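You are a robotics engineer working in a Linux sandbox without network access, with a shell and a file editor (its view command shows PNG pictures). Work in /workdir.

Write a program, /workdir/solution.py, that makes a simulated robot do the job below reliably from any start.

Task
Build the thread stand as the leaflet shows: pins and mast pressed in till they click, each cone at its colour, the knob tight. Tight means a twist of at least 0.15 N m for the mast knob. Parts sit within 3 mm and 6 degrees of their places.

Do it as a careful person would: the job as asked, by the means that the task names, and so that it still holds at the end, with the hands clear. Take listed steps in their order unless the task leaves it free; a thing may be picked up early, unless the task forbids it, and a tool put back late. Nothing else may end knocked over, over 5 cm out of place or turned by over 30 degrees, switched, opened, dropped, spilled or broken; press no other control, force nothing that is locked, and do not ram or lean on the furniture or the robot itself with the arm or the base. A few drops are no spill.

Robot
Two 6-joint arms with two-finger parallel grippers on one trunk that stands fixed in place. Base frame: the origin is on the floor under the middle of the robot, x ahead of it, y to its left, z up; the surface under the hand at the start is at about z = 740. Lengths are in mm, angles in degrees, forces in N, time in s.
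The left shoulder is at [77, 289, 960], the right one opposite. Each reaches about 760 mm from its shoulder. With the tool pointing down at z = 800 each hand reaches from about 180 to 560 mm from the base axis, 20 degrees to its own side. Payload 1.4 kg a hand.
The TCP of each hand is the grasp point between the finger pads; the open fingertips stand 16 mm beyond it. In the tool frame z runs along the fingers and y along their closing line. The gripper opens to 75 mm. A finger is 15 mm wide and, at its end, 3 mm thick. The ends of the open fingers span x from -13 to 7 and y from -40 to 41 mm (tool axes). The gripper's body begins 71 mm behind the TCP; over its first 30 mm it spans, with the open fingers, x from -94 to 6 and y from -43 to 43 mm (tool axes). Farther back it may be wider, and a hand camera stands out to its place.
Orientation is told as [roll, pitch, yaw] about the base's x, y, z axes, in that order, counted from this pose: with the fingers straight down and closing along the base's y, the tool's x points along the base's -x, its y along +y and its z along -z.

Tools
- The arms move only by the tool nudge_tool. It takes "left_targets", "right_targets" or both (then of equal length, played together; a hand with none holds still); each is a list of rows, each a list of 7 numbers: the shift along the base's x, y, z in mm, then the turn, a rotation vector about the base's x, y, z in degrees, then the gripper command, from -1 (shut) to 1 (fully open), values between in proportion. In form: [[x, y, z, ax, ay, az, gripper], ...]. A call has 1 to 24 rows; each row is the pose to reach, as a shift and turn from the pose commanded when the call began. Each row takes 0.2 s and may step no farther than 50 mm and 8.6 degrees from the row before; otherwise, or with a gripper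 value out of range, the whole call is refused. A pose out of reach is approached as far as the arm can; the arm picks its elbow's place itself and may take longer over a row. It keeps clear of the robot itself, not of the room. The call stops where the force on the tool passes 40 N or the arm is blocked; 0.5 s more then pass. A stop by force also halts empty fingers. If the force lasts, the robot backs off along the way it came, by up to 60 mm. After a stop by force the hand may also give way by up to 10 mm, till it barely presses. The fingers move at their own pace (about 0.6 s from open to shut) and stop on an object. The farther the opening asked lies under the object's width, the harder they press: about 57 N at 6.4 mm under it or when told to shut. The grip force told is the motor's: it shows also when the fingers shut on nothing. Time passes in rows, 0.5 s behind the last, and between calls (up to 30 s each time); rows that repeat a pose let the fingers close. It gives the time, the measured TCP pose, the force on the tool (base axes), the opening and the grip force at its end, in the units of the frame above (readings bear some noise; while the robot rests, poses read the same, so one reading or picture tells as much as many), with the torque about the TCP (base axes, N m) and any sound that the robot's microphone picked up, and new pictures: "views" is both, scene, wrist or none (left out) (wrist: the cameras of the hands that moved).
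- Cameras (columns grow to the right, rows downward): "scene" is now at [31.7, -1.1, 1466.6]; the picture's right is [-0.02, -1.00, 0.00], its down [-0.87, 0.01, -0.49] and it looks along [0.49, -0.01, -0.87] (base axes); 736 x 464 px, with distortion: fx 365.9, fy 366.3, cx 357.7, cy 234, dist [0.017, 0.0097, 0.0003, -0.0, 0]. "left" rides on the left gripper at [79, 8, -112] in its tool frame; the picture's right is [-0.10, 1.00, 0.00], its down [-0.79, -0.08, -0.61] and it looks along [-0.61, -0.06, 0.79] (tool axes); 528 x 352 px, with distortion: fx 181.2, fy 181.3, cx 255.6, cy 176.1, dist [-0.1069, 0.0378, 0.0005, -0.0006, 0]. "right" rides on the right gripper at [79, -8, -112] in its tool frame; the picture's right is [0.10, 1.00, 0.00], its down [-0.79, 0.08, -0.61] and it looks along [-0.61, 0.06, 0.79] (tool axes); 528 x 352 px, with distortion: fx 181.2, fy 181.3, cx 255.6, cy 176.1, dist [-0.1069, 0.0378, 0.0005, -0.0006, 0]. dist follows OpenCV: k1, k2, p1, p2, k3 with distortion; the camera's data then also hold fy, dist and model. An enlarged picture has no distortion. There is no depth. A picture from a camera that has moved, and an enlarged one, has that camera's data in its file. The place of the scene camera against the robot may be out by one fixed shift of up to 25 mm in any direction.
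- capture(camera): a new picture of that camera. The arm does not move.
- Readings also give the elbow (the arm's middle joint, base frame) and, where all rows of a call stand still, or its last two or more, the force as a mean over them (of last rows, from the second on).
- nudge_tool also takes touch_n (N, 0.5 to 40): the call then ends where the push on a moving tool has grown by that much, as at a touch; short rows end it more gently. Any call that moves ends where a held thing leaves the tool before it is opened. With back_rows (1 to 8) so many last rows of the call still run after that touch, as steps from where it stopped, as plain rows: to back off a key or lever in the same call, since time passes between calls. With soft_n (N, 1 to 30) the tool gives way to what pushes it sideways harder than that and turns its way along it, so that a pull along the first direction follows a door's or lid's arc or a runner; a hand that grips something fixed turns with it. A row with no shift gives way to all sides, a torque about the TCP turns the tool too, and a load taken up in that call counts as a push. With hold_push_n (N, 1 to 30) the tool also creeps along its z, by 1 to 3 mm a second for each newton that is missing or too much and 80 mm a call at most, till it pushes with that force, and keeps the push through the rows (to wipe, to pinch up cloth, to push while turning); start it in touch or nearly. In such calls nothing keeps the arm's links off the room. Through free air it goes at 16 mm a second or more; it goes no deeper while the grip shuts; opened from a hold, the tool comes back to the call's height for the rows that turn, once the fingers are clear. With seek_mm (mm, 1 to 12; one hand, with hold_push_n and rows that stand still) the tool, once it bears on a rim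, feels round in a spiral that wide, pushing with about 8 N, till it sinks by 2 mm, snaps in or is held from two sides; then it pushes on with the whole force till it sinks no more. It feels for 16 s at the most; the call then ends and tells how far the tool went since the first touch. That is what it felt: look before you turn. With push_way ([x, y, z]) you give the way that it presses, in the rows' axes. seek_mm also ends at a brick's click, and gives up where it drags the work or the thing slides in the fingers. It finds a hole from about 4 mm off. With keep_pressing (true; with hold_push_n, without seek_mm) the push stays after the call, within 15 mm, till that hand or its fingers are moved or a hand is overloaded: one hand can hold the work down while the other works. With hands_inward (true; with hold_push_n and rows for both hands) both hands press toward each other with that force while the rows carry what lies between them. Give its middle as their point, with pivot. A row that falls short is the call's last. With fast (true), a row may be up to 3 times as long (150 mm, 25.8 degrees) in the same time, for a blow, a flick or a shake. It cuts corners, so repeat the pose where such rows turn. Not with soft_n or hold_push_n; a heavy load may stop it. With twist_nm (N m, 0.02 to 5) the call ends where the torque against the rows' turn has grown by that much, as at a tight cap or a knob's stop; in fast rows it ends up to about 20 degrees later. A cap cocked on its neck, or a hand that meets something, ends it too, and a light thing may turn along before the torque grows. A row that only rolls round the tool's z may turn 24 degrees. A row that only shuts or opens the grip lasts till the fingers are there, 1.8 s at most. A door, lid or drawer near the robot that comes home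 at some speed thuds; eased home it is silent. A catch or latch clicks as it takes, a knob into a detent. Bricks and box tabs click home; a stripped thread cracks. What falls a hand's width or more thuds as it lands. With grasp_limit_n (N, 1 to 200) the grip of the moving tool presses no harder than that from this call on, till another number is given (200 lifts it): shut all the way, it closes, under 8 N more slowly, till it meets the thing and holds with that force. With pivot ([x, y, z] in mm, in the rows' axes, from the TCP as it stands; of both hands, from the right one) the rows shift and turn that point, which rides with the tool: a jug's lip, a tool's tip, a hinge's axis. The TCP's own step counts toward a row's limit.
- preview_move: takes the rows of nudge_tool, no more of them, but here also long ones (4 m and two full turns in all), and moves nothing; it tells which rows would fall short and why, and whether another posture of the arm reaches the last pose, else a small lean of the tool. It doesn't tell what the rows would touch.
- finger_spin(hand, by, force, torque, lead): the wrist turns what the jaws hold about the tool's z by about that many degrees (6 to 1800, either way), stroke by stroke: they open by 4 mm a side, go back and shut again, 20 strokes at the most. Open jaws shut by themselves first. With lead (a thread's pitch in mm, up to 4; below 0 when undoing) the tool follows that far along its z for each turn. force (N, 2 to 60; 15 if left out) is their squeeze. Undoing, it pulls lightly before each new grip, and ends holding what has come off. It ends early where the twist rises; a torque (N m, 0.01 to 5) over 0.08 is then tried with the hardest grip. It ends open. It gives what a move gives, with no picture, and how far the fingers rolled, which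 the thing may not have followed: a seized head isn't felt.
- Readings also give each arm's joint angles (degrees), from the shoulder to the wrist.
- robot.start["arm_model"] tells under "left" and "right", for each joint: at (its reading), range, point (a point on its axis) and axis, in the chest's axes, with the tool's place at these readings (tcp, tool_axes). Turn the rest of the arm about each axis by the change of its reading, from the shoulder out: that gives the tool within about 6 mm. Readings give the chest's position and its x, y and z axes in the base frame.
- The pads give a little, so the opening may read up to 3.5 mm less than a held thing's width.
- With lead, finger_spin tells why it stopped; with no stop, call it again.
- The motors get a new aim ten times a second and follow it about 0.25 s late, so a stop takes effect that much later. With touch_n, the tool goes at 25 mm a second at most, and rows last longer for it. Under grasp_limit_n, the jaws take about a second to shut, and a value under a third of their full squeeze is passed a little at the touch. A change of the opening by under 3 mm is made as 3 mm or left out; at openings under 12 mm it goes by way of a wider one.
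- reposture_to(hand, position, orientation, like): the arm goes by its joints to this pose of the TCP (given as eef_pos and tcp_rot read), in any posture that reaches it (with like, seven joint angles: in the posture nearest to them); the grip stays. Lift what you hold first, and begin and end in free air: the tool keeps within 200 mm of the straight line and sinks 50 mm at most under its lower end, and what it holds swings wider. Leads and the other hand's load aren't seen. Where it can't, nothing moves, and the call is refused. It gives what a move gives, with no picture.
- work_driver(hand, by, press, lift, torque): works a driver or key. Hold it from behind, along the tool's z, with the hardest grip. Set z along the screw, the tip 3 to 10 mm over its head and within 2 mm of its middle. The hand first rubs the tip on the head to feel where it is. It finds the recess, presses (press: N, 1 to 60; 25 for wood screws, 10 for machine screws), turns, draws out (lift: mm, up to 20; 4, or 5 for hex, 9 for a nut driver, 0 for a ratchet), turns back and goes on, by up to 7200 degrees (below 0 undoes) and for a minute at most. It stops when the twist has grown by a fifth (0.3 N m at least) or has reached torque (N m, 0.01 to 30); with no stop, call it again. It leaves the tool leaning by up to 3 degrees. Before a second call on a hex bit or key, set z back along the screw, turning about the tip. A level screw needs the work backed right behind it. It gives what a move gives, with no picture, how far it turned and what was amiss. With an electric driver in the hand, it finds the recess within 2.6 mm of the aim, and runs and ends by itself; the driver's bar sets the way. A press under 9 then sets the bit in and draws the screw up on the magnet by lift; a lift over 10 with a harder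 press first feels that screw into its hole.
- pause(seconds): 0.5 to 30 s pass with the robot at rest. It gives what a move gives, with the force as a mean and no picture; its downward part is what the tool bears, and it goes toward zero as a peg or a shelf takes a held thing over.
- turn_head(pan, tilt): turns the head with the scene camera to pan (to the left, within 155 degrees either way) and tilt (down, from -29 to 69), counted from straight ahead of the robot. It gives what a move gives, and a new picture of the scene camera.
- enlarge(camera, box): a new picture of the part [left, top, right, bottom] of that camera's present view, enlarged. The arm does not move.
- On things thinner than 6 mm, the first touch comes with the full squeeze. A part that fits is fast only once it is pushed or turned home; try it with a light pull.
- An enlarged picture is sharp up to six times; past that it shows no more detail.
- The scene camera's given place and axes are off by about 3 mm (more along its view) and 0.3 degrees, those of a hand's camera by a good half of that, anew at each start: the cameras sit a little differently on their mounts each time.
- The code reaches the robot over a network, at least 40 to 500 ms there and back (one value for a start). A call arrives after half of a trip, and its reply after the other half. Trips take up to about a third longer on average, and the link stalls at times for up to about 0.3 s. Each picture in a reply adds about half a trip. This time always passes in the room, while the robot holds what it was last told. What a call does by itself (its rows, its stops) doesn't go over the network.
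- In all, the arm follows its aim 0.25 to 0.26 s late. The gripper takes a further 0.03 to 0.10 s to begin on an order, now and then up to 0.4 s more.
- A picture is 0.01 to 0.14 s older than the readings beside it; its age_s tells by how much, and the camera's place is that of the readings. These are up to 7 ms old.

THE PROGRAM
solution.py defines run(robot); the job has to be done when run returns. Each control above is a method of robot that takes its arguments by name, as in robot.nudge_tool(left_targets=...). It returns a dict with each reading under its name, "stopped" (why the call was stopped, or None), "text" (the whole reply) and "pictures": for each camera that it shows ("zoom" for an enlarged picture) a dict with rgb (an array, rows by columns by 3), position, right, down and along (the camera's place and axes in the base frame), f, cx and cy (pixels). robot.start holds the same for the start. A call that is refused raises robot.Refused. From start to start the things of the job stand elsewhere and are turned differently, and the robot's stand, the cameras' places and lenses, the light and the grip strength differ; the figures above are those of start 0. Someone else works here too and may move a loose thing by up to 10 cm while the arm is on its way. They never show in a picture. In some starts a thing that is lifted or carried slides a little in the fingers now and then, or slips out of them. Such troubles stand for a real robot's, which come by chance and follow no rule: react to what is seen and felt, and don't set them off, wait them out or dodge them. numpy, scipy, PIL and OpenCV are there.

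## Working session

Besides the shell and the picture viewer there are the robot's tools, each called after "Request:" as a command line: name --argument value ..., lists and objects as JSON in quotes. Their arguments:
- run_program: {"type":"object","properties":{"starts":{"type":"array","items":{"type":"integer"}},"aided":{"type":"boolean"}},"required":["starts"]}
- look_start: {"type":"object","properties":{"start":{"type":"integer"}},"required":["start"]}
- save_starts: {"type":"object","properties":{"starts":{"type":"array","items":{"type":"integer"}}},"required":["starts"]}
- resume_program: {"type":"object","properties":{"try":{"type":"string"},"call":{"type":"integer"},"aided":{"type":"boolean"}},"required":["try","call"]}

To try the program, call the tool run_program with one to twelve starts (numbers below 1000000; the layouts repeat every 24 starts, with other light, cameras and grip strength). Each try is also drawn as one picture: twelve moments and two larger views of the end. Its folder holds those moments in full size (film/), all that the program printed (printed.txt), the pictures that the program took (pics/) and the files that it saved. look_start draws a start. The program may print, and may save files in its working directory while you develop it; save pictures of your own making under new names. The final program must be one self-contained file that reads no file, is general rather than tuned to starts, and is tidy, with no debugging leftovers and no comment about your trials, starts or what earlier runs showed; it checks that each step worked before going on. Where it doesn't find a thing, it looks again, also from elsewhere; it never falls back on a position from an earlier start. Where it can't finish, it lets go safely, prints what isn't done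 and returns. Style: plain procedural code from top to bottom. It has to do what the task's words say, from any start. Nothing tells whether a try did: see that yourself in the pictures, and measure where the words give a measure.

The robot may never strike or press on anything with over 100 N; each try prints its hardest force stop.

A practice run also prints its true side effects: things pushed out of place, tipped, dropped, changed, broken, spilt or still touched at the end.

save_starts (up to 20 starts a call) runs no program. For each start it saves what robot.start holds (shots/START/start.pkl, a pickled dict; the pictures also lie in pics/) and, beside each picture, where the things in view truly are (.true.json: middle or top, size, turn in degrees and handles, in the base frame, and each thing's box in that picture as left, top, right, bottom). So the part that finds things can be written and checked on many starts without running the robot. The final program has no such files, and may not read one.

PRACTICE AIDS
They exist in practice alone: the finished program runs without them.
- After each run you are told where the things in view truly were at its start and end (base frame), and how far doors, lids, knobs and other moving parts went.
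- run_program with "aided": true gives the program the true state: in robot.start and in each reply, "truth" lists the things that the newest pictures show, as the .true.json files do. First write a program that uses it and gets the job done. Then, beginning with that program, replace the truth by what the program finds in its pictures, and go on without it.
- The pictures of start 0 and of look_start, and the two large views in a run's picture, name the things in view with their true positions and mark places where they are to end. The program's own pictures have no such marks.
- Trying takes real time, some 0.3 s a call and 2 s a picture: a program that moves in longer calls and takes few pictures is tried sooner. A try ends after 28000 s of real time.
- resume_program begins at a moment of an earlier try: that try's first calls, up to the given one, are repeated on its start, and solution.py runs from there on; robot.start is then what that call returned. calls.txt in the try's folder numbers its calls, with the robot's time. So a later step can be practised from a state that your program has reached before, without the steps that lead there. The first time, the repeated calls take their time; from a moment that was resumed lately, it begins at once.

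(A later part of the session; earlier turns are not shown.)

```bash
cd /workdir/dev; cat src/05_dev.py; cat src/30_cameras.py; cat xstate.py r1.py mkstate.py
```

```text
import pickle, time
import numpy as np, cv2
np.set_printoptions(precision=1, suppress=True, linewidth=220)
LOGF = []
def log(*a):
    if not LOGF: LOGF.append(open('log.txt', 'w'))
    t = S.get('reading', {}).get('time', 0)
    print(f'[{S.get("calls",0)} {t:.0f}s]', *[round(float(x), 2) if isinstance(x, (float, np.floating)) else x for x in a], file=LOGF[0], flush=True)
def dump(name, view, *edge_sets):
    im = np.ascontiguousarray(view['rgb'][:, :, ::-1])
    for k, e in enumerate(edge_sets):
        if len(e):
            for p in project(view, e[:, :3]): cv2.circle(im, tuple(np.round(np.clip(p,-999,9999)).astype(int)), 1 if k else 0, [(255, 0, 255), (0, 255, 0), (0, 0, 255)][k % 3], -1)
    cv2.imwrite(f'{S.get("calls",0):04d}_{name}.jpg', im, [1, 88])
def drawn(thing, view, pose=None):
    t = thing if pose is None else dict(thing, pose=pose)
    e = placed(outline(t, view['pose'][0], 3), t['pose']); return e[visible(view, e, [thing])]
def pack(v):
    if v is None: return None
    if 'jpg' not in v: v['jpg'] = cv2.imencode('.jpg', v['rgb'], [1, 96])[1]
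    if 'news' in v and 'newspng' not in v: v['newspng'] = cv2.imencode('.png', (v['news'] * 100 + 50).round().astype(np.uint8))[1]
    if 'blocked' in v and 'png' not in v: v['png'] = cv2.imencode('.png', v['blocked'])[1]
    return {k: x for k, x in v.items() if k not in ('image', 'hsv', 'even', 'rgb', 'blocked', 'news')}
def unpack(v):
    if v is None: return None
    v = dict(v); v['rgb'] = cv2.imdecode(v['jpg'], 1); v['image'] = cv2.GaussianBlur(v['rgb'].astype(np.float32) / 255, (0, 0), .6)
    v['blocked'] = cv2.imdecode(v['png'], 0) if 'png' in v else hand_mask(v) if v.get('camera') in HANDS and not isinstance(S[v['camera']]['holds'], int) else np.zeros(v['rgb'].shape[:2], np.uint8)
    if 'newspng' in v: v['news'] = (cv2.imdecode(v['newspng'], 0).astype(np.float32) - 50) / 100
    return v
def keep(name, view, **more):
    ix = lambda t: next((i for i, p in enumerate(S['parts']) if p is t), None)
    light = lambda t: {k: (pack(x) if k == 'view' else x) for k, x in t.items()}
    st = {k: S[k] for k in S if k not in ('robot', 'truth', 'second')}
    st['fixed'] = [light(t) for t in S['fixed']]; st['parts'] = [light(t) for t in S['parts']]; st['head'] = pack(S['head']); st['overview'] = pack(S.get('overview'))
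    if 'backdrop' in st: st['backdrop'] = cv2.imencode('.jpg', (st['backdrop'] * 255).round().astype(np.uint8), [1, 98])[1]; st['vacant'] = cv2.imencode('.png', np.atleast_2d(st['vacant']).astype(np.uint8))[1]
    st['reading'] = {k: x for k, x in S['reading'].items() if k not in ('pictures', 'arm_model')}
    for h in HANDS: st[h] = dict(S[h], holds=ix(S[h]['holds']), lens=pack(S[h]['lens']))
    if 'thing' in more: more['thing'] = ix(more['thing'])
    if 'second' in more: more['second'] = pack(more['second'])
    pickle.dump(dict(S=st, view=pack(view), **more), open(f'{S.get("calls",0):04d}_{name}.pkl', 'wb'))
def restore(data, robot=None):
    d = pickle.load(open(data, 'rb')) if isinstance(data, str) else pickle.loads(data); S.clear(); S.update(d['S']); S['head'] = unpack(S['head']); S['overview'] = unpack(S.get('overview'))
    if 'backdrop' in S: S['backdrop'] = cv2.imdecode(S['backdrop'], 1).astype(np.float32) / 255; S['vacant'] = cv2.imdecode(S['vacant'], 0).astype(np.float32)
    for t in S['fixed']:
        if t['kind'] == 'plate': t.update(kind='chest', pose=((shoulder('left') + shoulder('right')) / 2 - [32, 0, 180], EYE3))
    for t in S['fixed'] + S['parts']:
        t['view'] = unpack(t.get('view'))
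        for k, x in dict(first=None, last_seen=None, missed_at=None, handled=False, home=False, done=False, failures=[], hunts=0, placings=0, bumped=False).items(): t.setdefault(k, x)
    for h in HANDS: S[h]['lens'] = unpack(S[h]['lens']); S[h]['holds'] = None if S[h]['holds'] is None else S['parts'][S[h]['holds']]
    S['second'] = unpack(d.get('second'))
    if robot is not None: S['robot'] = Spy(robot)
    return unpack(d['view']), (S['parts'][d['thing']] if d.get('thing') is not None else None)
def note(what, *a):
    if what in ('settle', 'travel', 'say', 'odd'): log(what, *a)
    if what == 'locate':
        view, edges, spread, x, share, count = a
        log('locate', view['camera'], 'WIDE' if spread > 1 else '', x, share, count)
    if what == 'located' and not a[0]['located']: log('locate FAILED'); dump('nolocate', a[0], marks_in(a[0]))
    if what == 'before':
        name, thing, views = a; S['was'] = thing['pose']
        keep(name, views[0], thing=thing, **({'second': views[1]} if name == 'held' and len(views) > 1 else {}))
    if what == 'after':
        name, thing, views, share, hand = a; t = inverse(tool(hand)) if name == 'held' else (np.zeros(3), EYE3)
        log(name, tint_of(thing), difference(compose(t, thing['pose']), compose(t, S['was'])), share, 'ev', evidence(views[0], thing), 'w', opening(hand))
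        for k, view in enumerate(views[:1 + (name == 'held')]): dump(name + 'H' * k, view, drawn(thing, view, S['was']), drawn(thing, view))
    if what == 'state': state(*a)
    if what == 'look':
        hand, thing = a
        if thing['kind'] in STEEL: p = held_pose(hand); v = close_up(hand, p[0], 30); dump('gauge', v, drawn(thing, v, p))
    if what == 'press':
        hand, force, goal, give = a; r = S['reading']; q = read_angles(hand)
        state(hand, f'press {force}', goal)
        _, J = jacobian(lambda x: difference(forward(hand, x), forward(hand, q)), q)
        tau = np.degrees(J[:3].T @ r[hand + '_force']) / 1000 + J[3:].T @ r[hand + '_ft_torque']
        log('   lead', joints(hand, S[hand]['command'])[0] - q, 'tau', tau, 'off', q - joints_for(hand, goal)[0])
    if what == 'plan':
        m = a[0]; h = m['hand']
        one = lambda t: f"tilt {np.degrees(np.arccos(-t[1][2,2])):.0f} margin {reach_margin(h,t):.0f} J {joints_for(h,t)[0].round()}"
        log('==== PLAN', tint_of(m['thing']), h, m['cost'], 'from', (m['thing']['pose'][0] - S['base'][0]).round(), 'up' if is_upright(m['thing']) else 'LYING', 'to', (m['place'][0] - S['base'][0]).round(), 'last' if m['last'] else 'VIA', 'grip', compose(inverse(m['thing']['pose']), m['take'])[0], one(m['take']), '>', one(m['give']), f'cpu {time.process_time():.0f}')
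    if what == 'found':
        thing, view, score = a; log('found', tint_of(thing), score, *([(thing['pose'][0] - S['base'][0]).round(), thing['pose'][1][:, 2]] if thing['pose'] else []))
    if what == 'view':
        name, view, things = a; dump(name, view, *[np.vstack([drawn(t, view) for t in things if t['pose'] is not None] + [np.zeros((0, 12))])]); keep(name, view)
class Spy:
    def __init__(s, robot): s.r = robot; s.start = robot.start; s.Refused = robot.Refused
    def __getattr__(s, name):
        def call(**kw):
            S['calls'] = S.get('calls', 0) + 1
            r = getattr(s.r, name)(**kw)
            if name == 'nudge_tool':
                with open('trace.pkl', 'ab') as f: pickle.dump((S['calls'], kw, {k: x for k, x in r.items() if k not in ('pictures', 'text', 'truth')}, {h: (S[h]['command'], S[h]['shoulder']) for h in HANDS}), f)
            if 'truth' in r: S['truth'] = r['truth']
            known = ('time', 'left_', 'right_', 'chest', 'head', 'left joints', 'right joints')
            extra = [l for l in r['text'].split('\n') if not l.startswith(known)]
            if name != 'enlarge' and (extra or r['stopped']): log('  SAYS', name, r['stopped'], '|', ' | '.join(l for l in extra if not r['stopped'] or r['stopped'] not in l))
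            return r
        return call
def state(hand, tag='', goal=None):
    r = S['reading']; t = tool(hand)
    log(tag, hand, 'at', t[0], 'miss' if goal else '', difference(t, goal) if goal else '', 'F', r[hand + '_force'], 'T', r[hand + '_ft_torque'], 'w', r[hand + '_gripper_width'], 'g', r[hand + '_grip_force'])

# ---------------------------------------------------------------- cameras and edges

GREY = np.array([.33, .34, .33])


def camera_pose(picture):
    axes = np.stack([picture['right'], picture['down'], picture['along']], 1)
    u, _, v = np.linalg.svd(axes)
    return np.array(picture['position'], float), u @ v


def project(view, points, pose=None):
    place, axes = view['pose'] if pose is None else pose
    local = (np.asarray(points, float) - place) @ axes
    depth = np.maximum(local[..., 2], 1.)
    x, y = local[..., 0] / depth, local[..., 1] / depth
    if 'dist' in view:
        r2 = np.minimum(x * x + y * y, 4.)
        k = 1 + r2 * (view['dist'][0] + r2 * view['dist'][1])
        x, y = k * x, k * y
    return np.stack([view['f'] * x + view['cx'], view.get('fy', view['f']) * y + view['cy']], -1)


def in_view(view, points, border=4):
    height, width = view['rgb'].shape[:2]
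    pixels = project(view, points)
    ray = np.asarray(points, float) - view['pose'][0]
    ahead = ray @ view['pose'][1][:, 2] > .4 * np.linalg.norm(ray, axis=-1)
    return ahead & (pixels >= border).all(-1) & (pixels <= [width - 1 - border, height - 1 - border]).all(-1)


def true_camera(picture, camera):
    """A camera's true pose, as far as that is known."""
    if camera == 'scene':
        return displaced(camera_pose(picture), S['head_error'])
    return compose(tool(camera), S[camera]['mount'])


def view_of(picture, camera):
    view = dict(picture, camera=camera, pose=true_camera(picture, camera), cx=picture['cx'] - .5, cy=picture['cy'] - .5,
                image=cv2.GaussianBlur(picture['rgb'].astype(np.float32) / 255, (0, 0), .6))
    view['blocked'] = hand_mask(view)
    return view


def lens_of(camera):
    return S['head'] if camera == 'scene' else S[camera]['lens']


def enlarged(camera, box=None):
    """A sharp picture of a box of a camera's view, or of all of it."""
    height, width = lens_of(camera)['rgb'].shape[:2]
    left, top, right, bottom = (0, 0, width - 1, height - 1) if box is None else box
    wide = min(max(right - left, (bottom - top) * width / height, width / 6), width - 1)
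    high = wide * (height - 1) / (width - 1)
    x = np.clip((left + right - wide) / 2, 0, width - 1 - wide)
    y = np.clip((top + bottom - high) / 2, 0, height - 1 - high)
    reply = S['robot'].enlarge(camera=camera, box=[float(v) for v in (x, y, x + wide, y + high)])
    return view_of(reply['pictures']['zoom'], camera)


def close_up(camera, points, margin=10.):
    """A sharp picture that just shows the points, with a margin in mm round them."""
    lens = lens_of(camera)
    pose = true_camera(lens, camera)
    points = np.atleast_2d(points)
    pixels = project(lens, points, pose)
    spare = margin * lens['f'] / np.linalg.norm(points - pose[0], axis=1).min()
    return enlarged(camera, np.r_[pixels.min(0) - spare, pixels.max(0) + spare])


# An edge sample is a row: its point, the way out of the shape, the way along the edge, and the colour
# step expected on the way out (zeros: any step).

def line_edge(start, end, outward, spacing, step=(0, 0, 0)):
    start, end = np.asarray(start, float), np.asarray(end, float)
    count = max(2, int(length(end - start) / spacing))
    points = start + ((np.arange(count) + .7) / (count + .4))[:, None] * (end - start)
    return np.c_[points, np.tile(np.r_[outward, unit(end - start), step], (count, 1))]


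def box_edges(x0, x1, y0, y1, z, spacing, step=(0, 0, 0)):
    return np.vstack([line_edge((x0, y0, z), (x1, y0, z), (0, -1, 0), spacing, step),
                      line_edge((x1, y0, z), (x1, y1, z), (1, 0, 0), spacing, step),
                      line_edge((x1, y1, z), (x0, y1, z), (0, 1, 0), spacing, step),
                      line_edge((x0, y1, z), (x0, y0, z), (-1, 0, 0), spacing, step)])


def ring_edge(centre, radius, count, step=(0, 0, 0)):
    angles = (np.arange(count) + .5) * 2 * np.pi / count
    outward = np.c_[np.cos(angles), np.sin(angles), np.zeros(count)]
    return np.c_[centre + radius * outward, outward, np.cross(UP, outward), np.tile(step, (count, 1))]


def placed(edges, pose):
    place, axes = pose
    return np.c_[edges[:, :3] @ axes.T + place, edges[:, 3:6] @ axes.T, edges[:, 6:9] @ axes.T, edges[:, 9:]]


def edge_normals(view, edges, pose=None):
    pixels = project(view, edges[:, :3], pose)
    along = project(view, edges[:, :3] + .05 * edges[:, 6:9], pose) - pixels
    outward = project(view, edges[:, :3] + .05 * edges[:, 3:6], pose) - pixels
    normals = np.c_[along[:, 1], -along[:, 0]] / np.maximum(np.linalg.norm(along, axis=1), 1e-9)[:, None]
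    return pixels, normals * np.where((normals * outward).sum(1) < 0, -1, 1)[:, None]


def find_edges(view, edges, reach, pose=None):
    """Looks across each edge sample, by up to reach pixels: the pixels found, their normals, which were."""
    pixels, normals = edge_normals(view, edges, pose)
    offsets = np.arange(-np.ceil(reach) - 2, np.ceil(reach) + 2.1, .5)
    spots = (pixels[:, None] + offsets[:, None] * normals[:, None]).astype(np.float32)
    colours = cv2.remap(view['image'], spots[..., 0], spots[..., 1], cv2.INTER_LINEAR, borderMode=cv2.BORDER_REPLICATE)
    slopes = 2 * gaussian_filter1d(colours, max(1.6, reach / 5), axis=1, order=1)
    signed = edges[:, 9:].any(1)[:, None]
    strength = np.where(signed, (slopes * edges[:, None, 9:]).sum(2), .6 * np.linalg.norm(slopes, axis=2))
    before, here, after = strength[:, 3:-5], strength[:, 4:-4], strength[:, 5:-3]
    score = np.where((here >= before) & (here > after) & (here > .008), np.sqrt(np.abs(here)), 0)
    best = (score * np.exp(-.5 * (offsets[4:-4] / reach) ** 2)).argmax(1)
    rows = np.arange(len(edges))
    a, b, c = before[rows, best], here[rows, best], after[rows, best]
    offset = offsets[4:-4][best] + np.clip(.25 * (a - c) / np.minimum(a - 2 * b + c, -1e-9), -.5, .5)
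    return pixels + offset[:, None] * normals, normals, score[rows, best] > 0


def fit_edges(scenes, prior, reaches, start=None):
    """Fits numbers with a prior spread (a covariance) to edges in pictures.

    scenes(x) lists (view, edges, camera pose); the reaches are pixels of the sharpest view.  Returns the numbers,
    what the pictures alone tell of them (an information matrix), and the share and the number of the samples
    that lie on an edge.
    """
    stiffness = np.linalg.inv(prior)
    x = np.zeros(len(prior)) if start is None else np.array(start, float)
    told, good = 0 * prior, np.zeros(0, bool)
    for reach in reaches:
        shown = [scene for scene in scenes(x) if len(scene[1])]
        if not shown:
            break
        sizes = [view['f'] / np.linalg.norm(edges[:, :3] - pose[0], axis=1).min() for view, edges, pose in shown]
        found = [find_edges(view, edges, max(1.5, reach * size / max(sizes)), pose)
                 for (view, edges, pose), size in zip(shown, sizes)]
        pixels, normals, seen = (np.concatenate(column) for column in zip(*found))

        def misses(numbers):
            drawn = np.vstack([project(view, edges[:, :3], pose) for view, edges, pose in scenes(numbers)])
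            return ((drawn - pixels) * normals).sum(1)
< truncated lines 249-262 >
...5CLhGKsAPkOSTxg8/Sn7liLEhDvG0g9F9x+lKFi8wmRQVDDPOcYHOKV0WmKs6LIzPEFViRjoB74q1E6x+XCBMZg24SDA49/aqgEYkCLHsk3Ls3nJX6Vc4hePzctMCWIxlQOmfqRSvcZPKEiJmaXewU5TGe/r2qSG7KJgRIgJJUcEKPSq8irKZLhlYbxgbe3txVy3CFZfkVUGQN2MqemM/hmkpCSXUlkknaTEcrnksuV+7wOv+FOhIlMm+Q4Uq2Cw5Hfn/PSgYO542mUshzuPf2HfpSQFJJIZPlWN8hmYFcNnpUWKXcsoWSRbVImIkYklSPlXsefrTkiZvOxtVAxOS+enbH50rQCKUMoDOcbCW+Vfb9K0oyRApR45JGJDZHJ59f60rkkFuxikhZowzY4OMj65q2wt/KARdwJyoHY479MdqfbW2xIrfq+chskrjHNRCIuSskpZUTqwPzHt+VHoVFXJ5Y5Ps6hkdGPO4EA49PfrSKiAbQW3/wAY5AA+ufWrjOR5KtJIzYLfNztBPpUZVIbmFZMq5BPqSPelYXQPIFwTD5RkUD+91P406OIM+GabKjGB19/wpYy0qzLAJFLZ2ED7pqzHCkTYnw7qpHXv70WB36kRWR5DjczY3cHHl9vb3psts87jaxJHJU/xc8kfzq7EiyTy+Wu5j/EB7d6t20CmRIQsZlzlmyeD6Z7dqm2txplIW1tLMiOykAjJU+n8J9KneBlkKkNt3bcgY4659qsNLCjzKn2fAOH5I6HrmpJEaZ4plzOOchuAB6+tTca7EUcUKGTCsWXgKOQADgH360pjk/e+TP8AZsjABU5Ix/n9Kvxg3FxIkmxoyu3rkGq6kb5IljWIqGXefmUnGOM80IG7lXyfLKCOSN5ec/7R649PwpZdqR70BkmfOXUZUcdOmK0HDW6xBJVSQ5OccdMce9MUbXVpTtIB5xkH3GOR0/CmmrC1KRgMsSCKF3QHYcdj35/pS2+yEyCcgKeQ2T+tTiJlZmZJATjkMQFz3oaBWYI6MsYXdvPO4+p9qm7KT6kYDbgIMBySRkfLnGPw702KKVPtLlFWIAgEjoM471bikBYoTHHv53qMhhipnSPJVmywPfnb/wDrxmhtBfuUSIpWUBSSD0GMHH+f1qlLbXimOGMuJ+Scjkj0x+FbBht4i7okwdlA+ZjknHPFMmZQYhDKZFc7QMY56/nUFGIsUsJ/fESJwowOcnk/oBSTW8b7WYPNEPm2pge/41qCFiyhFMUSjngj5vcfpUYiVHl3ARP0IByAM+lUBUMKyxbvM8lSOMfKQ2f/AKxqu0e6ICHzFdQw5wAR04z24/WrkjJHGlwg8wKdwUnGPyqVMSiOSOKN+PlJB5455NJLUS1MpQFSAtubHAVlOU/KpdmxhECEfADAAYY+35mrsIWRpNwRSeSxHPufp0qOexMjsIwAQAwXH3s9yPzoS1Hy2M54ZFYxOrMSxIOSdgA/+tVSWAruEb7mK8ZPH1P51qiCW3M0Zdt7YPPzZHTigwmOM7o8kZVD3+v8qTZV0ee6zazruVFlR8biezD8a8h8RmS3Z5WbAHJHHyjPX/PrXvWrpcNHMZMzAkEkDjH09K8C8ZWcriV0YE7N6hunBPWpklsy4nzt4p1AQJeopKiPgAgHf7k/09q8Iu9SJErfMAX6dQp7cfnXp/jSXaZ4yFG5SApBx19vqa8kupgFVsAqB3HIGPQVid8Nrlc3BMwUCNt6ErgY3Y/vVAjbyWcKI24xxuPPWmzIkssQ8tVVOpHH41DNC6KhjeRh/EAeQM56Dsan1KitR7wxOAqoIyOrZ/1hz0+tRRxrE2IvMhGOrjv7H86gMkCmHyR5ce4lgxOOnHfrnNehfDrwNc+O9QN1dwSW3h22crdzZKmc/wDPGI/3zxuboo9yBVUqcpy5UTVqRguZmv8ADn4f3/j3VLeTUZl07wmshie43BBcsOTGjnoB/E/8IPc4x9H+O9E8J6j4Ou/A+m32oWl1kxnUY8xwBFUAWioNxMTAY80DIO3AILMbMca20UGmafb22nadDGscNsi4S3ToAB6fqep5Oa5zUrhVlbDmICTKs5++On4n+lfRwwkIQ5N77ngVMRKc+bsc94M0n/hGLBLOS3tNPiiULbwwgYiOPvMedzHPf866mbVjbwyeRNmXoD/e/D9a5S+1wW/2WFGV8/w43E9sgZ+grIFpqOqXoklUwIRlY4sevfPU80JJLlQndu7Ny/16/v3S2tRGxLBXk5wO+F9Twfb+Vb/hvw80ENvGYnnuXJDZ+eSZiwCgAdScj+VR6XZRae0JkVTGcZAGTx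/KvR/B/i8+FNYsNfm0+G/s7cOrwBMvtbjdGx6OvbI79s5GkYpaszbb0P6cv+CBPwq8M+GvBn7TPxY1W1t5fiFca1pvg2GUgtJp+mC0S9liQ4wFmmlj3kct9lQHhef6Q9Cs4GPmDYyldzMTgr3FfyX/APBKD9oTQfh38Ydb8AXPiK0t/BnxJtLVdLvZZAkaa7aPJ9mgdWPyPPHcXFuBwTKIQTjFf1N+FvEXn28DrN5UqsVdSOcdww65Br9V4VxVOeDilut/U/KeJsNUji25ap7H0rpGlmb7IWknZSQwwec9Rx3rutW8J2epWT3NpKBqMan5G6n0B6jtwe1fPieOVtPLijuDGuQSwOATn9P/AK1btr8SHtp0cSot0Mf6tjznOD+td+Jp1ZSU6crNHhQ0Vmtyzd293DLc6fexXELIcjzI+GxkZU9D26VFJPLEGDJMhC8YXIBx0yOh4r1fRPid4Xe3jtvFdrY3ds8fzOjA/N/e2evupB5qe78AeF/GouJPAXjsJI+GNjLJnaegA/iHfrmsJZ66UuXEQaXfdfhsVLBpr3Twme/lWJpWlcW+ScMMcnsecVzE2sWSSbWuY/L3dOo3AYyP1rqPFPw28eaPOI7/AErUruJSR50BEsYx6kcgc9SK8ouw9nKYpLSfYp8xiIm3c9R0/wA4r1KOOjU96DujJYa2jLmq61aRJBIZBMrOM7eAv0xn/IrAbW52MUTNJAkZIBHy5BGO3P8ASsO6fUtTn3JbLaafnAef5AevODz1AH5VYsNDS4ka4vLu4vImGMrhEUD0J9+KHzyehaUVoRPr9vCj26WwkkOFGByhA9uveqLzalJDKz7rODcpCs2CpPtnP0rXmGn6dsVTbfOxwkDgscdtzY6Ent0I61Yhtr50xFZraoxJ8yTllHUfM3oemBS5EviDV/CZcOlSErcOtxdw71DFyEQZHGc84OOvaupsrWAOsMACZwxW2QDgjqWP0wcVz32O6hnFxO8k8LMxYmQMsWe554BPpx9OK6mwjn84KpDbew+4Rg9TU1Kqivd0LVO71LCyXVrHBCqrYB2z5ix5Y8D+Ijk8/rW7DpBuZC8jRTjaSHlk656Zz/Ko4LwvD/Z+oW4aMkuo6lWHRkbpkfqOKrTwtb4dLg3tuW+/GPmLDqjKCSCM8j056VjzyejLdOy0P87O5kBM3mAxMeN7dHz/AFrNc3BIlVfMYEDOMjOOKmXcdglBKswYFRnHsKqSTMd0SOTHv5x1PGOfavyhysfr8biJ58kDi6lCKPu7QPlHp/WogY5AJGWaR1AGcbdvqffrUUuwvMsu9oCAUZT931zipjKzvOi5i3IEDY4xnuPw/Wsm2aIrSQtcRsysvmJgYJ9eOPWp7VpEjjjeIpHjDEDncO/61CbiFFmUwNggKQFxn8f89afE0k2AI1jjHJY9R9PXpU3LWpMojuYmhG0Nknpk/T+tNWOJQpjjkWQjqRjGOxFRrcFURYjlWcqGCn1xz+ZqRyEIRyzGTkc/d56n86i40QXChN0kvCAnHUAk9cD/AD1p8CgF4ywmkJx16ADPNON1H5cjRrA4PRSeCMDrUQExZgpUd04xj8ayb0NV3RNI0e4BIwiZ3cDocc5FRsJR+8ywcsct+HA96csmBLDcSu29WJGOM8EHPvVdmeMl48zKFVsAbtx6Z/nSaBR1Hwsi25YQjfvLEdSe3T6VaM8sezdEJQcHBU/geOtQpK8iCZg0SgbTxnGef8mpGuXby4gHjYk554PuOe+ayuaXfUvxtHJCmyRERDxtbr69frTRJOQWOAMAA5wRz0rMt52hQKkDRgnLHuPz/ClSdJoZY1EkqjG5zxzn/wDX+lMaRqo+6WdEk2R4yCVGAe9Iqh1eBlEcUY3FgT8x7jvVCSTzVZUHmlgAwUH5T1z61IZjh08yViBtLKSDn047cVnJXK5S6rCKJgrs8L4JBzkjqO/FWpJIgwkiDK6kAhnyOmcew+tZOyIyBZFCgDPPGamj8sffVSSQARxlfWs2x8pdURiSKZc72LY2tgEHt+gqWVpDmLzMybBhinUexpFZS5BliKEYVMZG7/8AWKXzUn80LGEO0DGOAR2/z7Uk+oxySTJFukRZJCCfmUAn2z36VKjTRqqyOSRyyryVGcYHtVN3MjOzM+Au1dowQfX/APVUtmTtczqRKBwB1Y1Ow01uWLkAsscjN93ag28Bvel+0fOyRKmwEsSo5Pbr+FNO6RxLhYWY8Mw54qz5UCW07xMVcqCxx9f0NRZDfcVHhka3yzxsWweevH+NXopZpZZ3kVXTpnH3fb1rLsh5sRVBulJGR2H0NXVDnedrEKd+R0H696E9R2L8pLCJclYgCcqMljSwyRvsZTAzN8xLHrj29TTbczNM0sCqYznuOfbpU8MUMZWRAC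oBJwehOeKmTCxcR5oREQwBHy7uwGRwR6CqzSlZUijmhaJxyFHJPr6UiwSkISQGPPp+n1xVqILLmDMisi43Y6e360myraWLUjCeKKOUtGvZlYf0/rU4l2xKSQXVtvC4wAe1VLdbcSPbzwlwOARwcflWpA8ZMP7uORADhs9Dj9DSb1Jt2GpNM0xAleM9AxPBHtVl9xEb+a2d3KqR8uO2fQ1DCiCbY+1Z9mUJIOR2I9DUskTvHLP5jbywV+eevUjucVKjoD7jnjBkDZYF2wuc8NjsfSrKwmLy3bfFIThFzk49s0y3jlcIWdgGBwCeR78dqlkFyqfaGaSdQ20beqHFFhrQuW28ySsvDqMKTwD74/DGPapFRdzTO7NCWEaqRkg4JOetR26OfLfc+wD5kxjr1OPzq/HA6B3t8yHHByBuH+PWk/IVug0+QVj273mLEEdRxzzURJZGbaVkYkkqTjGe/wDKp45HSVYXiMK7c8Z5Occ96c8U7lSkkUJ2glW4MgBHSh7aDt2JFhWYMmxUZzsHOS3A5yakgtv30Tl2OQR94jpjt09KZBDCsiyb289vuggj8T6VZCubhpSyYjGSAT8w9RSabBbgib38sKY9xyjbj8p/CnSxJ5jIo3FOW+UZzjp1qbDuikL5rjsQRj+lJDLFck4DW6lm3f3Tj3peg7kIkUoYZyrS92wM7h6fhmpGcxYQysI2OGyQN3PFSfONs0U0G0ttU4wTzzx3onh8qR40hW5HG6TOKVxJkUflzMSu1Y87QX55/GnMIVjKRyHONxYjjrjAPpipPK3KhkjJiGSCoyR7H86naSF4WVkZXC5YKODRpYpvQynjgASK3kkjDEOGI/QVdS1kkY7FVUThl3Z3Y704SfaFjd0Dqo+X0A/xpIHSB2gXzQOr4P3ck/8A1qVxXKstz58pikhPlgk5685/l/jSKqyRvMqO03JQju3NW7gQ23mSQQM6sdhEjcj1xRFFbkMqIU5OFLDHXp60ir9SlDkxu2y5DAZbcOAQeaBEJvLRvlkH3SO5960LgXMaNu2NuUID1GcdfQ9ahRRHGt0qiR2YZTGCR2NO9xJlElthTEUY3Heoxlj/APqFWSE2RqoC7VPytgY796sw2iShy2xFK53AnJwOnvUU0KeYYmUQ5UAqDkY69foKlDTKH2EMsyTOm8jcoPG7gZ/CoZ4UdFJM5WNQcYwTwB+Nak6KHkMOGXAAUHjgH9KgZcL87+W/8TDnHHp+NO41Iz45Hk3SQqRDneG7nocfzqJrdp8sySMQ54zkgf161ZlRTGI4kZ0BIBXhc1G08EY8+YssoG1FByM+49anzZN7mLPaRnLGNpmAO7gZHse9eIeMtHEkd5JBuibBVVBz9Pyr6GW1dt4aTy3ZDnb1PTj3NcL4j0b7VF9mEYMrgkFTzj+VJ2ehqtGfm742051clmePJwx3HA654ryO5jEchHlSh4z1I4df8/yr7J8deFWJuIhgEqc4TkHPr05r5W17SPs0kxzPFGAeq55HNYVH5nbTehxErfvXcyPuBxychhToNP1LUGaSwikMAAEk7yBY15xgn1x0UZNT6Fos3ibXYtEMslvYFWmuJFI3xRAgZVTgbiSoGeOfavX7TTLPWrqC2sYhpOjWYEcKjny4ckDGfvSPjJY9+vQVdHDuWoqtfl0Of8LfDK28TTGKXV54rNFWW5ntgmCSchEJySSAw3duuM4z9haV4b0/S9NtYbVLe20mKJFhtI/lWJO2eeScknuSSSa820OK10HTmtNL0iy07TIyCoh+935bgZNe2+BtA1bx/HfXGn/Zo9Kh2i6uGTIhJB2oEzksQCR0GAeeK9+jRhSjfqeLWqyqSs9jideRmjmumlt7O2X5mkkYRhFHdn42gY/Cvmif4p6D4m8Sz+GfDF3FfX2w4vJSEjnZeqW+7G9uepAzg4B6n3L46fC/Wr6wNm7ahPoqD5UlyEcgcPtHDHk8nOBmvzd8W6NceEtUMKzkXyHdEythwVbhgeqkEdR6V5uLzJ391aHfg8DGS97c+3dE0SBY0kuXdrwKQ43lnznPLHj8s13NpaKqnbHy6ZIDZZW+v4dq8P8Ahf8AE6LxpprWWqvDa+MbdCZFVNo1CJRnzUUcbwOXUf7w4JA9t0/UUu4oZN0CswOHXjP4CvSw9SM4qUThrUpQlyyLgjQvMNxhUZAJHIGOv6YpBFK0aRoY9q8nnO4VegtYolikD+YzEhyQCCO+ARTjbqsTq8o8gZyWYYGR09uorocupgjpPB3izVvB14l5YXN09i0sc0kUErRvFKpBSeFwQUnQqpDDuo9AR/Wt/wAE5P2/YPj9pek/C/4k65Zj43R2vmaXdHEaeOrWNAWlXnA1KNVJmg6yAGVBnzFX+Oq/1W105FeCK61J1yfJgAAHDc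MTgDO3Hc8jivDfEfx2+MOjNb23gfUL74bJb39vqNvd6ZcOL+G6gkEkUsdzwYmVkU5jAyVGa0wudvCVOaDuuq7nPjMkWLhyS07M/wBQqxv/ALf9nuWMQjUkBQQD1749s1vQxyOxn8uJA+EAwSSPbHtX4df8Ed/+Cr+l/t9eFH+E3xmm0rwv+2V4fs/Puo02QxfEiyRD5mo2MIwFvYwgNzbJwQwmjG3zFT93dIu47WNSBuRwDkngn6/gOa/V8BmNPEU1VpPRn5VmGX1MNUdKqrNGhaaTdEiSR0tISoQE85/4D2NdrZWdhC6XLm4adJBtkLkcgdQVwV4H61zQ1KDzER0RU5JQNklu2M1AdZ3wzNs3bmwzLjaAB0Jru30Z5+lz2FPipr8Nj9hmvzqlvECqLOCXXtgSA7sAY6569a4fxJ46jvISLjTLR3JGBHMxJPbqOtee3Mkk7zSG6CqOMxjgrn1qKGW1R1EEaRJ2zzu9f8azo4anTd4KwSk5EM73d80Mgsra2Jz80rGQoM9ieB25AqWbTYVad7maSeYk43MMKcdh75FH2gpKy3ADLgDlsjH4/hU0s0csmyFI42AYLzjJ/rW0pdxQgiNDFbxIiJHbxKPlB+9196YR5iyEoCcE7t3J6dfyqtMzO6r97anIY9T7e2Rmmm4RbddxAc9Oc7PXPoKycy4w7GnEsLNLcT+WjAjjcCCOeMDoP8azEZ9Ovo57Bg1qxVimcGLI6Ad19u1VZbtwQjyFQwzjaGzViGaPzd0nlABDjDEFuvOelRKp0NVCx0tzc2uqwLA4aGM+/Dcdz2rko/B95p+pS6joN/IgkYPPE7t5dwBnAdRwSMnDdVPIPrRsNTS4e7On2146rPJDIXRlQOpw2GYDdj1HB4IyK6az1CSKUxoHnOMbUyWOfXGfbmlGXVCcbbn+dQ85kjILtKkRU5AHy49KqTO0rSsv3eoJ4/L171bcB7sxxgQhcAY9zWVNvu47gyPyj4+vXP8AIV+TOR+upJsebiVY0ikPmOw+X3GehqWJjlljdoyzYbJ6Aen61ntITE0h3ERqG254PBP4VYEoW0kQxqzkkhj1FRqtS1tcsN5TRAmRHlGQ20dccYx+VRRXCug+dp3DnAyRtJ55FMaQNbW8mzaCN2M9Pxplo8kdqt1uDE/Ngjvj/wCtU3toabFncgAniud8bAkqQearRu8ieaVIlX72Rwv/ANeojIFa1bYMSOAQOw4GKda3hnMyCMI/mbCwPXA9KmXYaWmpbIw4YJuAI3HGMkikSbN1JGCzgqHxnbjqP8KptNLbyhFYOJRyGHA6/nTGLSzQIWIfaW3d/p+lZtlI0ZZGuA2ZHlwSpxgdOOv+etW/tUShrdlARiCegwB/Ks22YiWUHnqT75ohELQvciIbs7cHnqevSoT6Fpdi+XggVYSZCu8hwDkEeoqo7MzeZndEv3G7oDxTru3jJPmZkKk7c9utED744yoEaIjMVHRvrSae5Ue6FTDmXcWTONqg9B6E9M1aTZu/eSM3yHCKOnWqqIpYMoCsW59M1IQUMbuxkKn5ecAVlzWWg7CxSoGZg7KASDkYL8daekUTzhnEyIVycHOSO4I/rUMjtBC1x8rl2KgYwFH+RV2BHljVGkIUBQAB7Z/pSb6orbcmiMflNtC78HHcj65qOByQWCo5K7DjgoM5qn5hWKBjk72KcHGOfbr1rReUgvEQMOAx9Mnjp+NYzmloylIkV2jkRoY1khzzg4OSP8/nUyo6SBQuI8hnIGeeo/Ss64aSOTyw42BdoGPRgKtNPMihDIzqQCc+mRx+tO6JUrl4LHc70lWSV2XAHTb/AI9KtEwvGiExLKuEKjghc/zqkkHkeSVdj8wHPYk9eKkimb+0JrRguWYqXAwTxSW1y0tC7EjwsGlZSChkIK54z/8AXNWVV2yIzJsA6DOMH271m2MbOZ7J33RpExBI5x6Zq5p6easR3MnljK9/oOfrUAloWN6AHaodlOWXJ5HIq0ftMTRqhB3AFlx0I6VHIiK4dx5rY389MkelNgjkaCK4EpWVHIBA7UrMZcC36kNFIqIclhjkrz2/z1qzGjpGI1yH6Zbru+lOjQiRGidoSN33e9QKfMYR4wSTznOe3P50KXQS1Lm2SOSIZ2zHJ+YfLgnH59DVg2wRZWDAhsKCeB9TULSEGUlVZIOQpHBPr+lWVndliP3ZMA5HA59qi/UrUmtg9qqJEnmAD5mJ5B6datIyxwyeXCWkOPqPpTpzNa4VJmbcpdiRyfaqxYwWwnHLhduRwTg4/rSuLzLqSFnifyCVU5x0DHHFTTwyu8LKn2eTGCBzv9sCo0UhAY3aNsE56mgXErRja7gIM4Jzk9f607jui5bhrUSpIH8zaDwvH4+lXIXIR0Rpgc7j2DYzz+lVYC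XhS6UlJNwb19sH16VpRwi9t5WO2Fxt5Uf7OakEuo9FeJGlLB9xKsU9e+aljR8+W6yxhQSJBgAgjiolikhnhCSqqscEBBgnGc1dgQtA252MinaG9s+n4VLXcd7EQXzDFIxaM43sx6kfSrAfedrbWQjBO05A6/4UJCZJY5S5BZW47AY/+tU9nEshEMgzvQkMOCvNNoGkgRNrAqscDFsgsecD26d6kWRWR9sjM5IDDdwB9PyFSxs0ixszNuI656HkZp6wkMxEjCPIG3A9epNJME1bUuWysz73yqglW3dCPT9apxqiP/q4lbJPAz17+1XYLVWaaJmzuLIWxzgDIp4gjjdtoCsELZHGSPX86NXsJW6FaeKNhAIxuJGWxwKgXzZIpUVghzk59MZ6/hVqCJHSYuodxGGBPYnPNX4rbaSgfGfmbAxk1EpJaMEtjNWM4a3QEbWBLAYLr6c+lOmgBjQCVOHBYKST9R69qlSYQhS0ayAt0PbmpEmW4KsYUUbWOOuMY6fnTBbkUG2BZsTeaoGBlcA5/rT9rtwDGF5RzjqOT1AzT7tV8sSKMHHI7E84ogl81HVlAKpuyOpx9fpScrPUaKjxW/lnEE2SpcGQZwAew9cGmiHAWJJQbcAk5XDZx6/gatBQ1yUO7dgndnuOaSKITifzWcoQABk8YHX9KTa3Y4q6uViI/JEUm3JwUG3pjmkEb+RuGVbkcYwB2IP+elWzGEMcwJLBVxnsCSMfpSSwPbq2JmbOCcjtkjH6U0KxUhE04dknk28fKMDJ7npUQsIwXkeQhiMKMHOeo6VtrZpeafDdFjCWcAqoxnGe/wCFYirulhy77mkU59DSjoEdrBbR3RRxuQrg5IH3h60yMsyyKGC3IbdkrwQfpVloV27QzhUUsBnvkCnRQKLWaZDskL7M9cDr/WiwLQym+0OjxXfB3YRlGDn/APVVSRFMyIo+byw/AGS3Xk9PatpYWIEpcH5yGG3g4BP9KzgR5U7gAPtHzYGcHtTs+g7Ebh4Y/tL4KZ657/49Kx7myknhkBYbzglo+MHP9c/nWs20W5KggZ6HkVRmvXEkcSKFORHu74P/AOqo0bsWkzyrxT4bEkPmmFHXacHA+YY4ya+JviV4d+ytdkLLH95icZ6n2r9H9ejjVYmZEaRhtLY7c18m/FPT7cSSoF5Izn0AHSsZdzek7M+QtB0+XR9A1nVba3ik1K5kdITN8gZVG3DOAcLjec47/l6r4b0a2tbW1UlTOQrTMGJAc84BIBYDoMgVi63bmPSdIYTSkFHUdAV+739Pn6e1dfb3DC5mVAqKmOPXgH+te3gqVnr0PPxU3b1Z0TqbeAHzQ43YCAcEZPf6npR4Z8Z678MfEtn4g0ZreaOSTyLmwZisN/GRu8psHGeCVI5VuR3pbS5a8t2DIiFU3g8nHJ4/SuF+JECyeDvE05eRJLaBbmIodpWSJ1KkHtyc16NdLlbZxU3eSufqf4d/4Qv4vaFoviLSsXulTSCJ45IwJbWUY3QTDPyOPyIIIJBBr8GvH3gzWdfvLzxVqRS7vLrE7yFAN2RkBAvCqB91RwB78n6y/Zw+N/ibwhr9hq0MSXVtf3sek6raB9kd9hgI5xwfLlQyEgjPVh0bFfS37VXwz8P+FdWstY0lXji1yG5v5rZgCkFwspEjIeu12O/b/CS2OCAPm8VRTSa2Z6+Crcs3F7n4v29neaVdWstncXGm6gkivHcRkh0de4Pb/PrX114H8fReK7Z0umsLPxRbKPPtI+EuEHWaEf3ST8ydVPsQa8C8UWkVvqd0qAiMnIXsCa5zTprvSri01vTbqSy1OGXdDKgAMZ6fiD3B4IJFZ4Wq6bv0O7E0lUjbqj9CbK/S7tlikxFIBtwCN2Qe3PtWnJafa/IUQYJbPzDP9fb3ryPwb4pn8Q6Lo/iM2VtYSXETtLDHkqGVipKk8gErnHOM4ycV6fp+rXEjoWWPoD09+hr6GLU43PAaadkdJD4YtL62Vpd5lHy5TgjjIwCfrXK678OdMu453axEhByCq4w2Dyf516VaTtbQQyIF+dfmA4zz/wDWrYJjNtdSvGG2xggA46/4ZrKWHj2LVZ30Pj2y0nxH8N/E2g+OPh/4n13wf450G+i1PR9Y0u5a3vNMu4m3JNBIpBV1IyD9RyCRX9vf/BKv/gqdpv7evhZvhl8V4tI8KftgaBYG61azt0W3svHFlHgNq2nRD7k4yGubNeEJMsY8ssI/47PF0EUauyIi7F34x97k9fzryHTvFfiz4Z+M/DXxB+HfijXPBHjvRr2PU9H1jS5zBd6Zdxnck0Ug6MOnPBBIIIJFd2U5jPCVeaPwvdHDmmXwxlPkn8S2Z/pxPMzANLcMzFtpA/h9uKmt2uLpzEj7+4ABx9PrX5w/8Exv2yvFv7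d/7Kfhf43/ABE8KaH4Z8epqF94e1o6bIfserXdptD30dvtAtvODhmgUsqsGKkKQi/pJab02iBhCVGFwOBn2r9cweIjVgpx2dmfkeJoOlUlSnuhJL9vuNG8Cq+BkDK4OPUflWjLch44oUjDHIJCjnHY4/z1qqsAuokM7bpNoYsOMnJ7fhU0aLE8qYDCNcAnr271tcyS6EsEiI+/asLMuAJD0+gqPfHmRA8qxNliSBjA9D1qScvHYSXIcs2AQD0AyBimSWi2yI4YuGOQDnjjPrRyvYI9yMxwldzworhh8xGFB9qkWN7l3hA/dlsZHUe/8qqTTi2tvMZPNRS7Fc4zgdvTpXm8OteJ/GMn2az1+bwtZvEWJsoUMwx0xK2SDx1ArkxNZU9GdNGi53a6HoF1bHTbaS7vrmGwtlBkElw4Qbc8k7j933FcLqHj7wlYq0djf3fia6H3odPgaXa2O742gEnGQf5ViJ4H8P29ybm/TUfEd8JBmbU7p7g7+CWCt8oyTkgDHArvRp9vHbWiW8cVtbsQojjjACAZ6Y9+ay55taaFyhFbnDWPj7xlO8q6X4e0bRLcgAS6rcPcSEAcjy4+MZ6HOKY/h7XfESedr/jrXb+HgeRaqtjAyjocR85B53Z9K7+XQraGR2V2Uhwo2jHcDP60RTRQIwa3jmeMqoJxg9uhzjual0tfeYpV0tEj/9mVxwQAAAAAAACUdJRijANwbmeUaDxoP0sAhZRoQYeUUpQoSwFNlQSFlGrNAwAAiUKVBAAAiVBORw0KGgoAAAANSUhEUgAAAuAAAAHNCAAAAAB6b5GgAAAEXElEQVR4Ae3BAQ0AAACCMOlf2h6MnyViLBFjiRhLxFgixhIxloixRIwlYiwRY4kYS8RYIsYSMZaIsUSMJWIsEWOJGEvEWCLGEjGWiLFEjCViLBFjiRhLxFgixhIxloixRIwlYiwRY4kYS8RYIsYSMZaIsUSMJWIsEWOJGEvEWCLGEjGWiLFEjCViLBFjiRhLxFgixhIxloixRIwlYiwRY4kYS8RYIsYSMZaIsUSMJWIsEWOJGEvEWCLGEjGWiLFEjCViLBFjiRhLxFgixhIxloixRIwlYiwRY4kYS8RYIsYSMZaIsUSMJWIsEWOJGEvEWCLGEjGWiLFEjCViLBFjiRhLxFgixhIxloixRIwlYiwRY4kYS8RYIsYSMZaIsUSMJWIsEWOJGEvEWCLGEjGWiLFEjCViLBFjiRhLxFgixhIxloixRIwlYiwRY4kYS8RYIsYSMZaIsUSMJWIsEWOJGEvEWCLGEjGWiLFEjCViLBFjiRhLxFgixhIxloixRIwlYiwRY4kYS8RYIsYSMZaIsUSMJWIsEWOJGEvEWCLGEjGWiLFEjCViLBFjiRhLxFgixhIxloixRIwlYiwRY4kYS8RYIsYSMZaIsUSMJWIsEWOJGEvEWCLGEjGWiLFEjCViLBFjiRhLxFgixhIxloixRIwlYiwRY4kYS8RYIsYSMZaIsUSMJWIsEWOJGEvEWCLGEjGWiLFEjCViLBFjiRhLxFgixhIxloixRIwlYiwRY4kYS8RYIsYSMZaIsUSMJWIsEWOJGEvEWCLGEjGWiLFEjCViLBFjiRhLxFgixhIxloixRIwlYiwRY4kYS8RYIsYSMZaIsUSMJWIsEWOJGEvEWCLGEjGWiLFEjCViLBFjiRhLxFgixhIxloixRIwlYiwRY4kYS8RYIsYSMZaIsUSMJWIsEWOJGEvEWCLGEjGWiLFEjCViLBFjiRhLxFgixhIxloixRIwlYiwRY4kYS8RYIsYSMZaIsUSMJWIsEWOJGEvEWCLGEjGWiLFEjCViLBFjiRhLxFgixhIxloixRIwlYiwRY4kYS8RYIsYSMZaIsUSMJWIsEWOJGEvEWCLGEjGWiLFEjCViLBFjiRhLxFgixhIxloixRIwlYiwRY4kYS8RYIsYSMZaIsUSMJWIsEWOJGEvEWCLGEjGWiLFEjCViLBFjiRhLxFgixhIxloixRIwlYiwRY4kYS8RYIsYSMZaIsUSMJWIsEWOJGEvEWCLGEjGWiLFEjCViLBFjiRhLxFgixhIxloixRIwlYiwRY4kYS8RYIsYSMZaIsUSMJWIsEWOJGEvEWCLGEjGWiLFEjCViLBFjiRhLxFgixhIxloixRIwlYiwRY4kYS8RYIsYSMZaIsUSMJWIsEWOJGEvEWCLGEjGWiLFEjCViLBFjiRhLxFgixhIxloixRIwlYiwRY4kYS8RYIsYSMZaIsUSMJWIsEWOJGEvEWCLGEjGWiLFEjCViLBFjiRhLxFgidgdFAc5sNOB2AAAAAElFTkSuQmCClHSUYnV1Lg==')

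def run(robot):
    restore(STATE, robot)
    part('mast').update(pose=None, hunts=0)
    try:
        assemble('mast', [(None, on_base(0, 0, -SOCKET))])
        assemble('bar', [(None, bar_seat())])
        print('ok')
    except Trouble as e:
        log('STOPPED', e); print(e)
# mkstate.py pkl out : state for a resumed run
from off import *
v,_=with_news(sys.argv[1]) if 'backdrop' not in pickle.load(open(sys.argv[1],'rb'))['S'] else restore(sys.argv[1])
os.chdir('/tmp'); keep('state',v); os.replace('/tmp/%04d_state.pkl'%S['calls'],'/tmp/state.pkl')
import base64
open('/workdir/dev/xstate.py','w').write('\nimport base64\nSTATE=base64.b64decode(%r)\n'%base64.b64encode(open('/tmp/state.pkl','rb').read()))
print(S['calls'])
```

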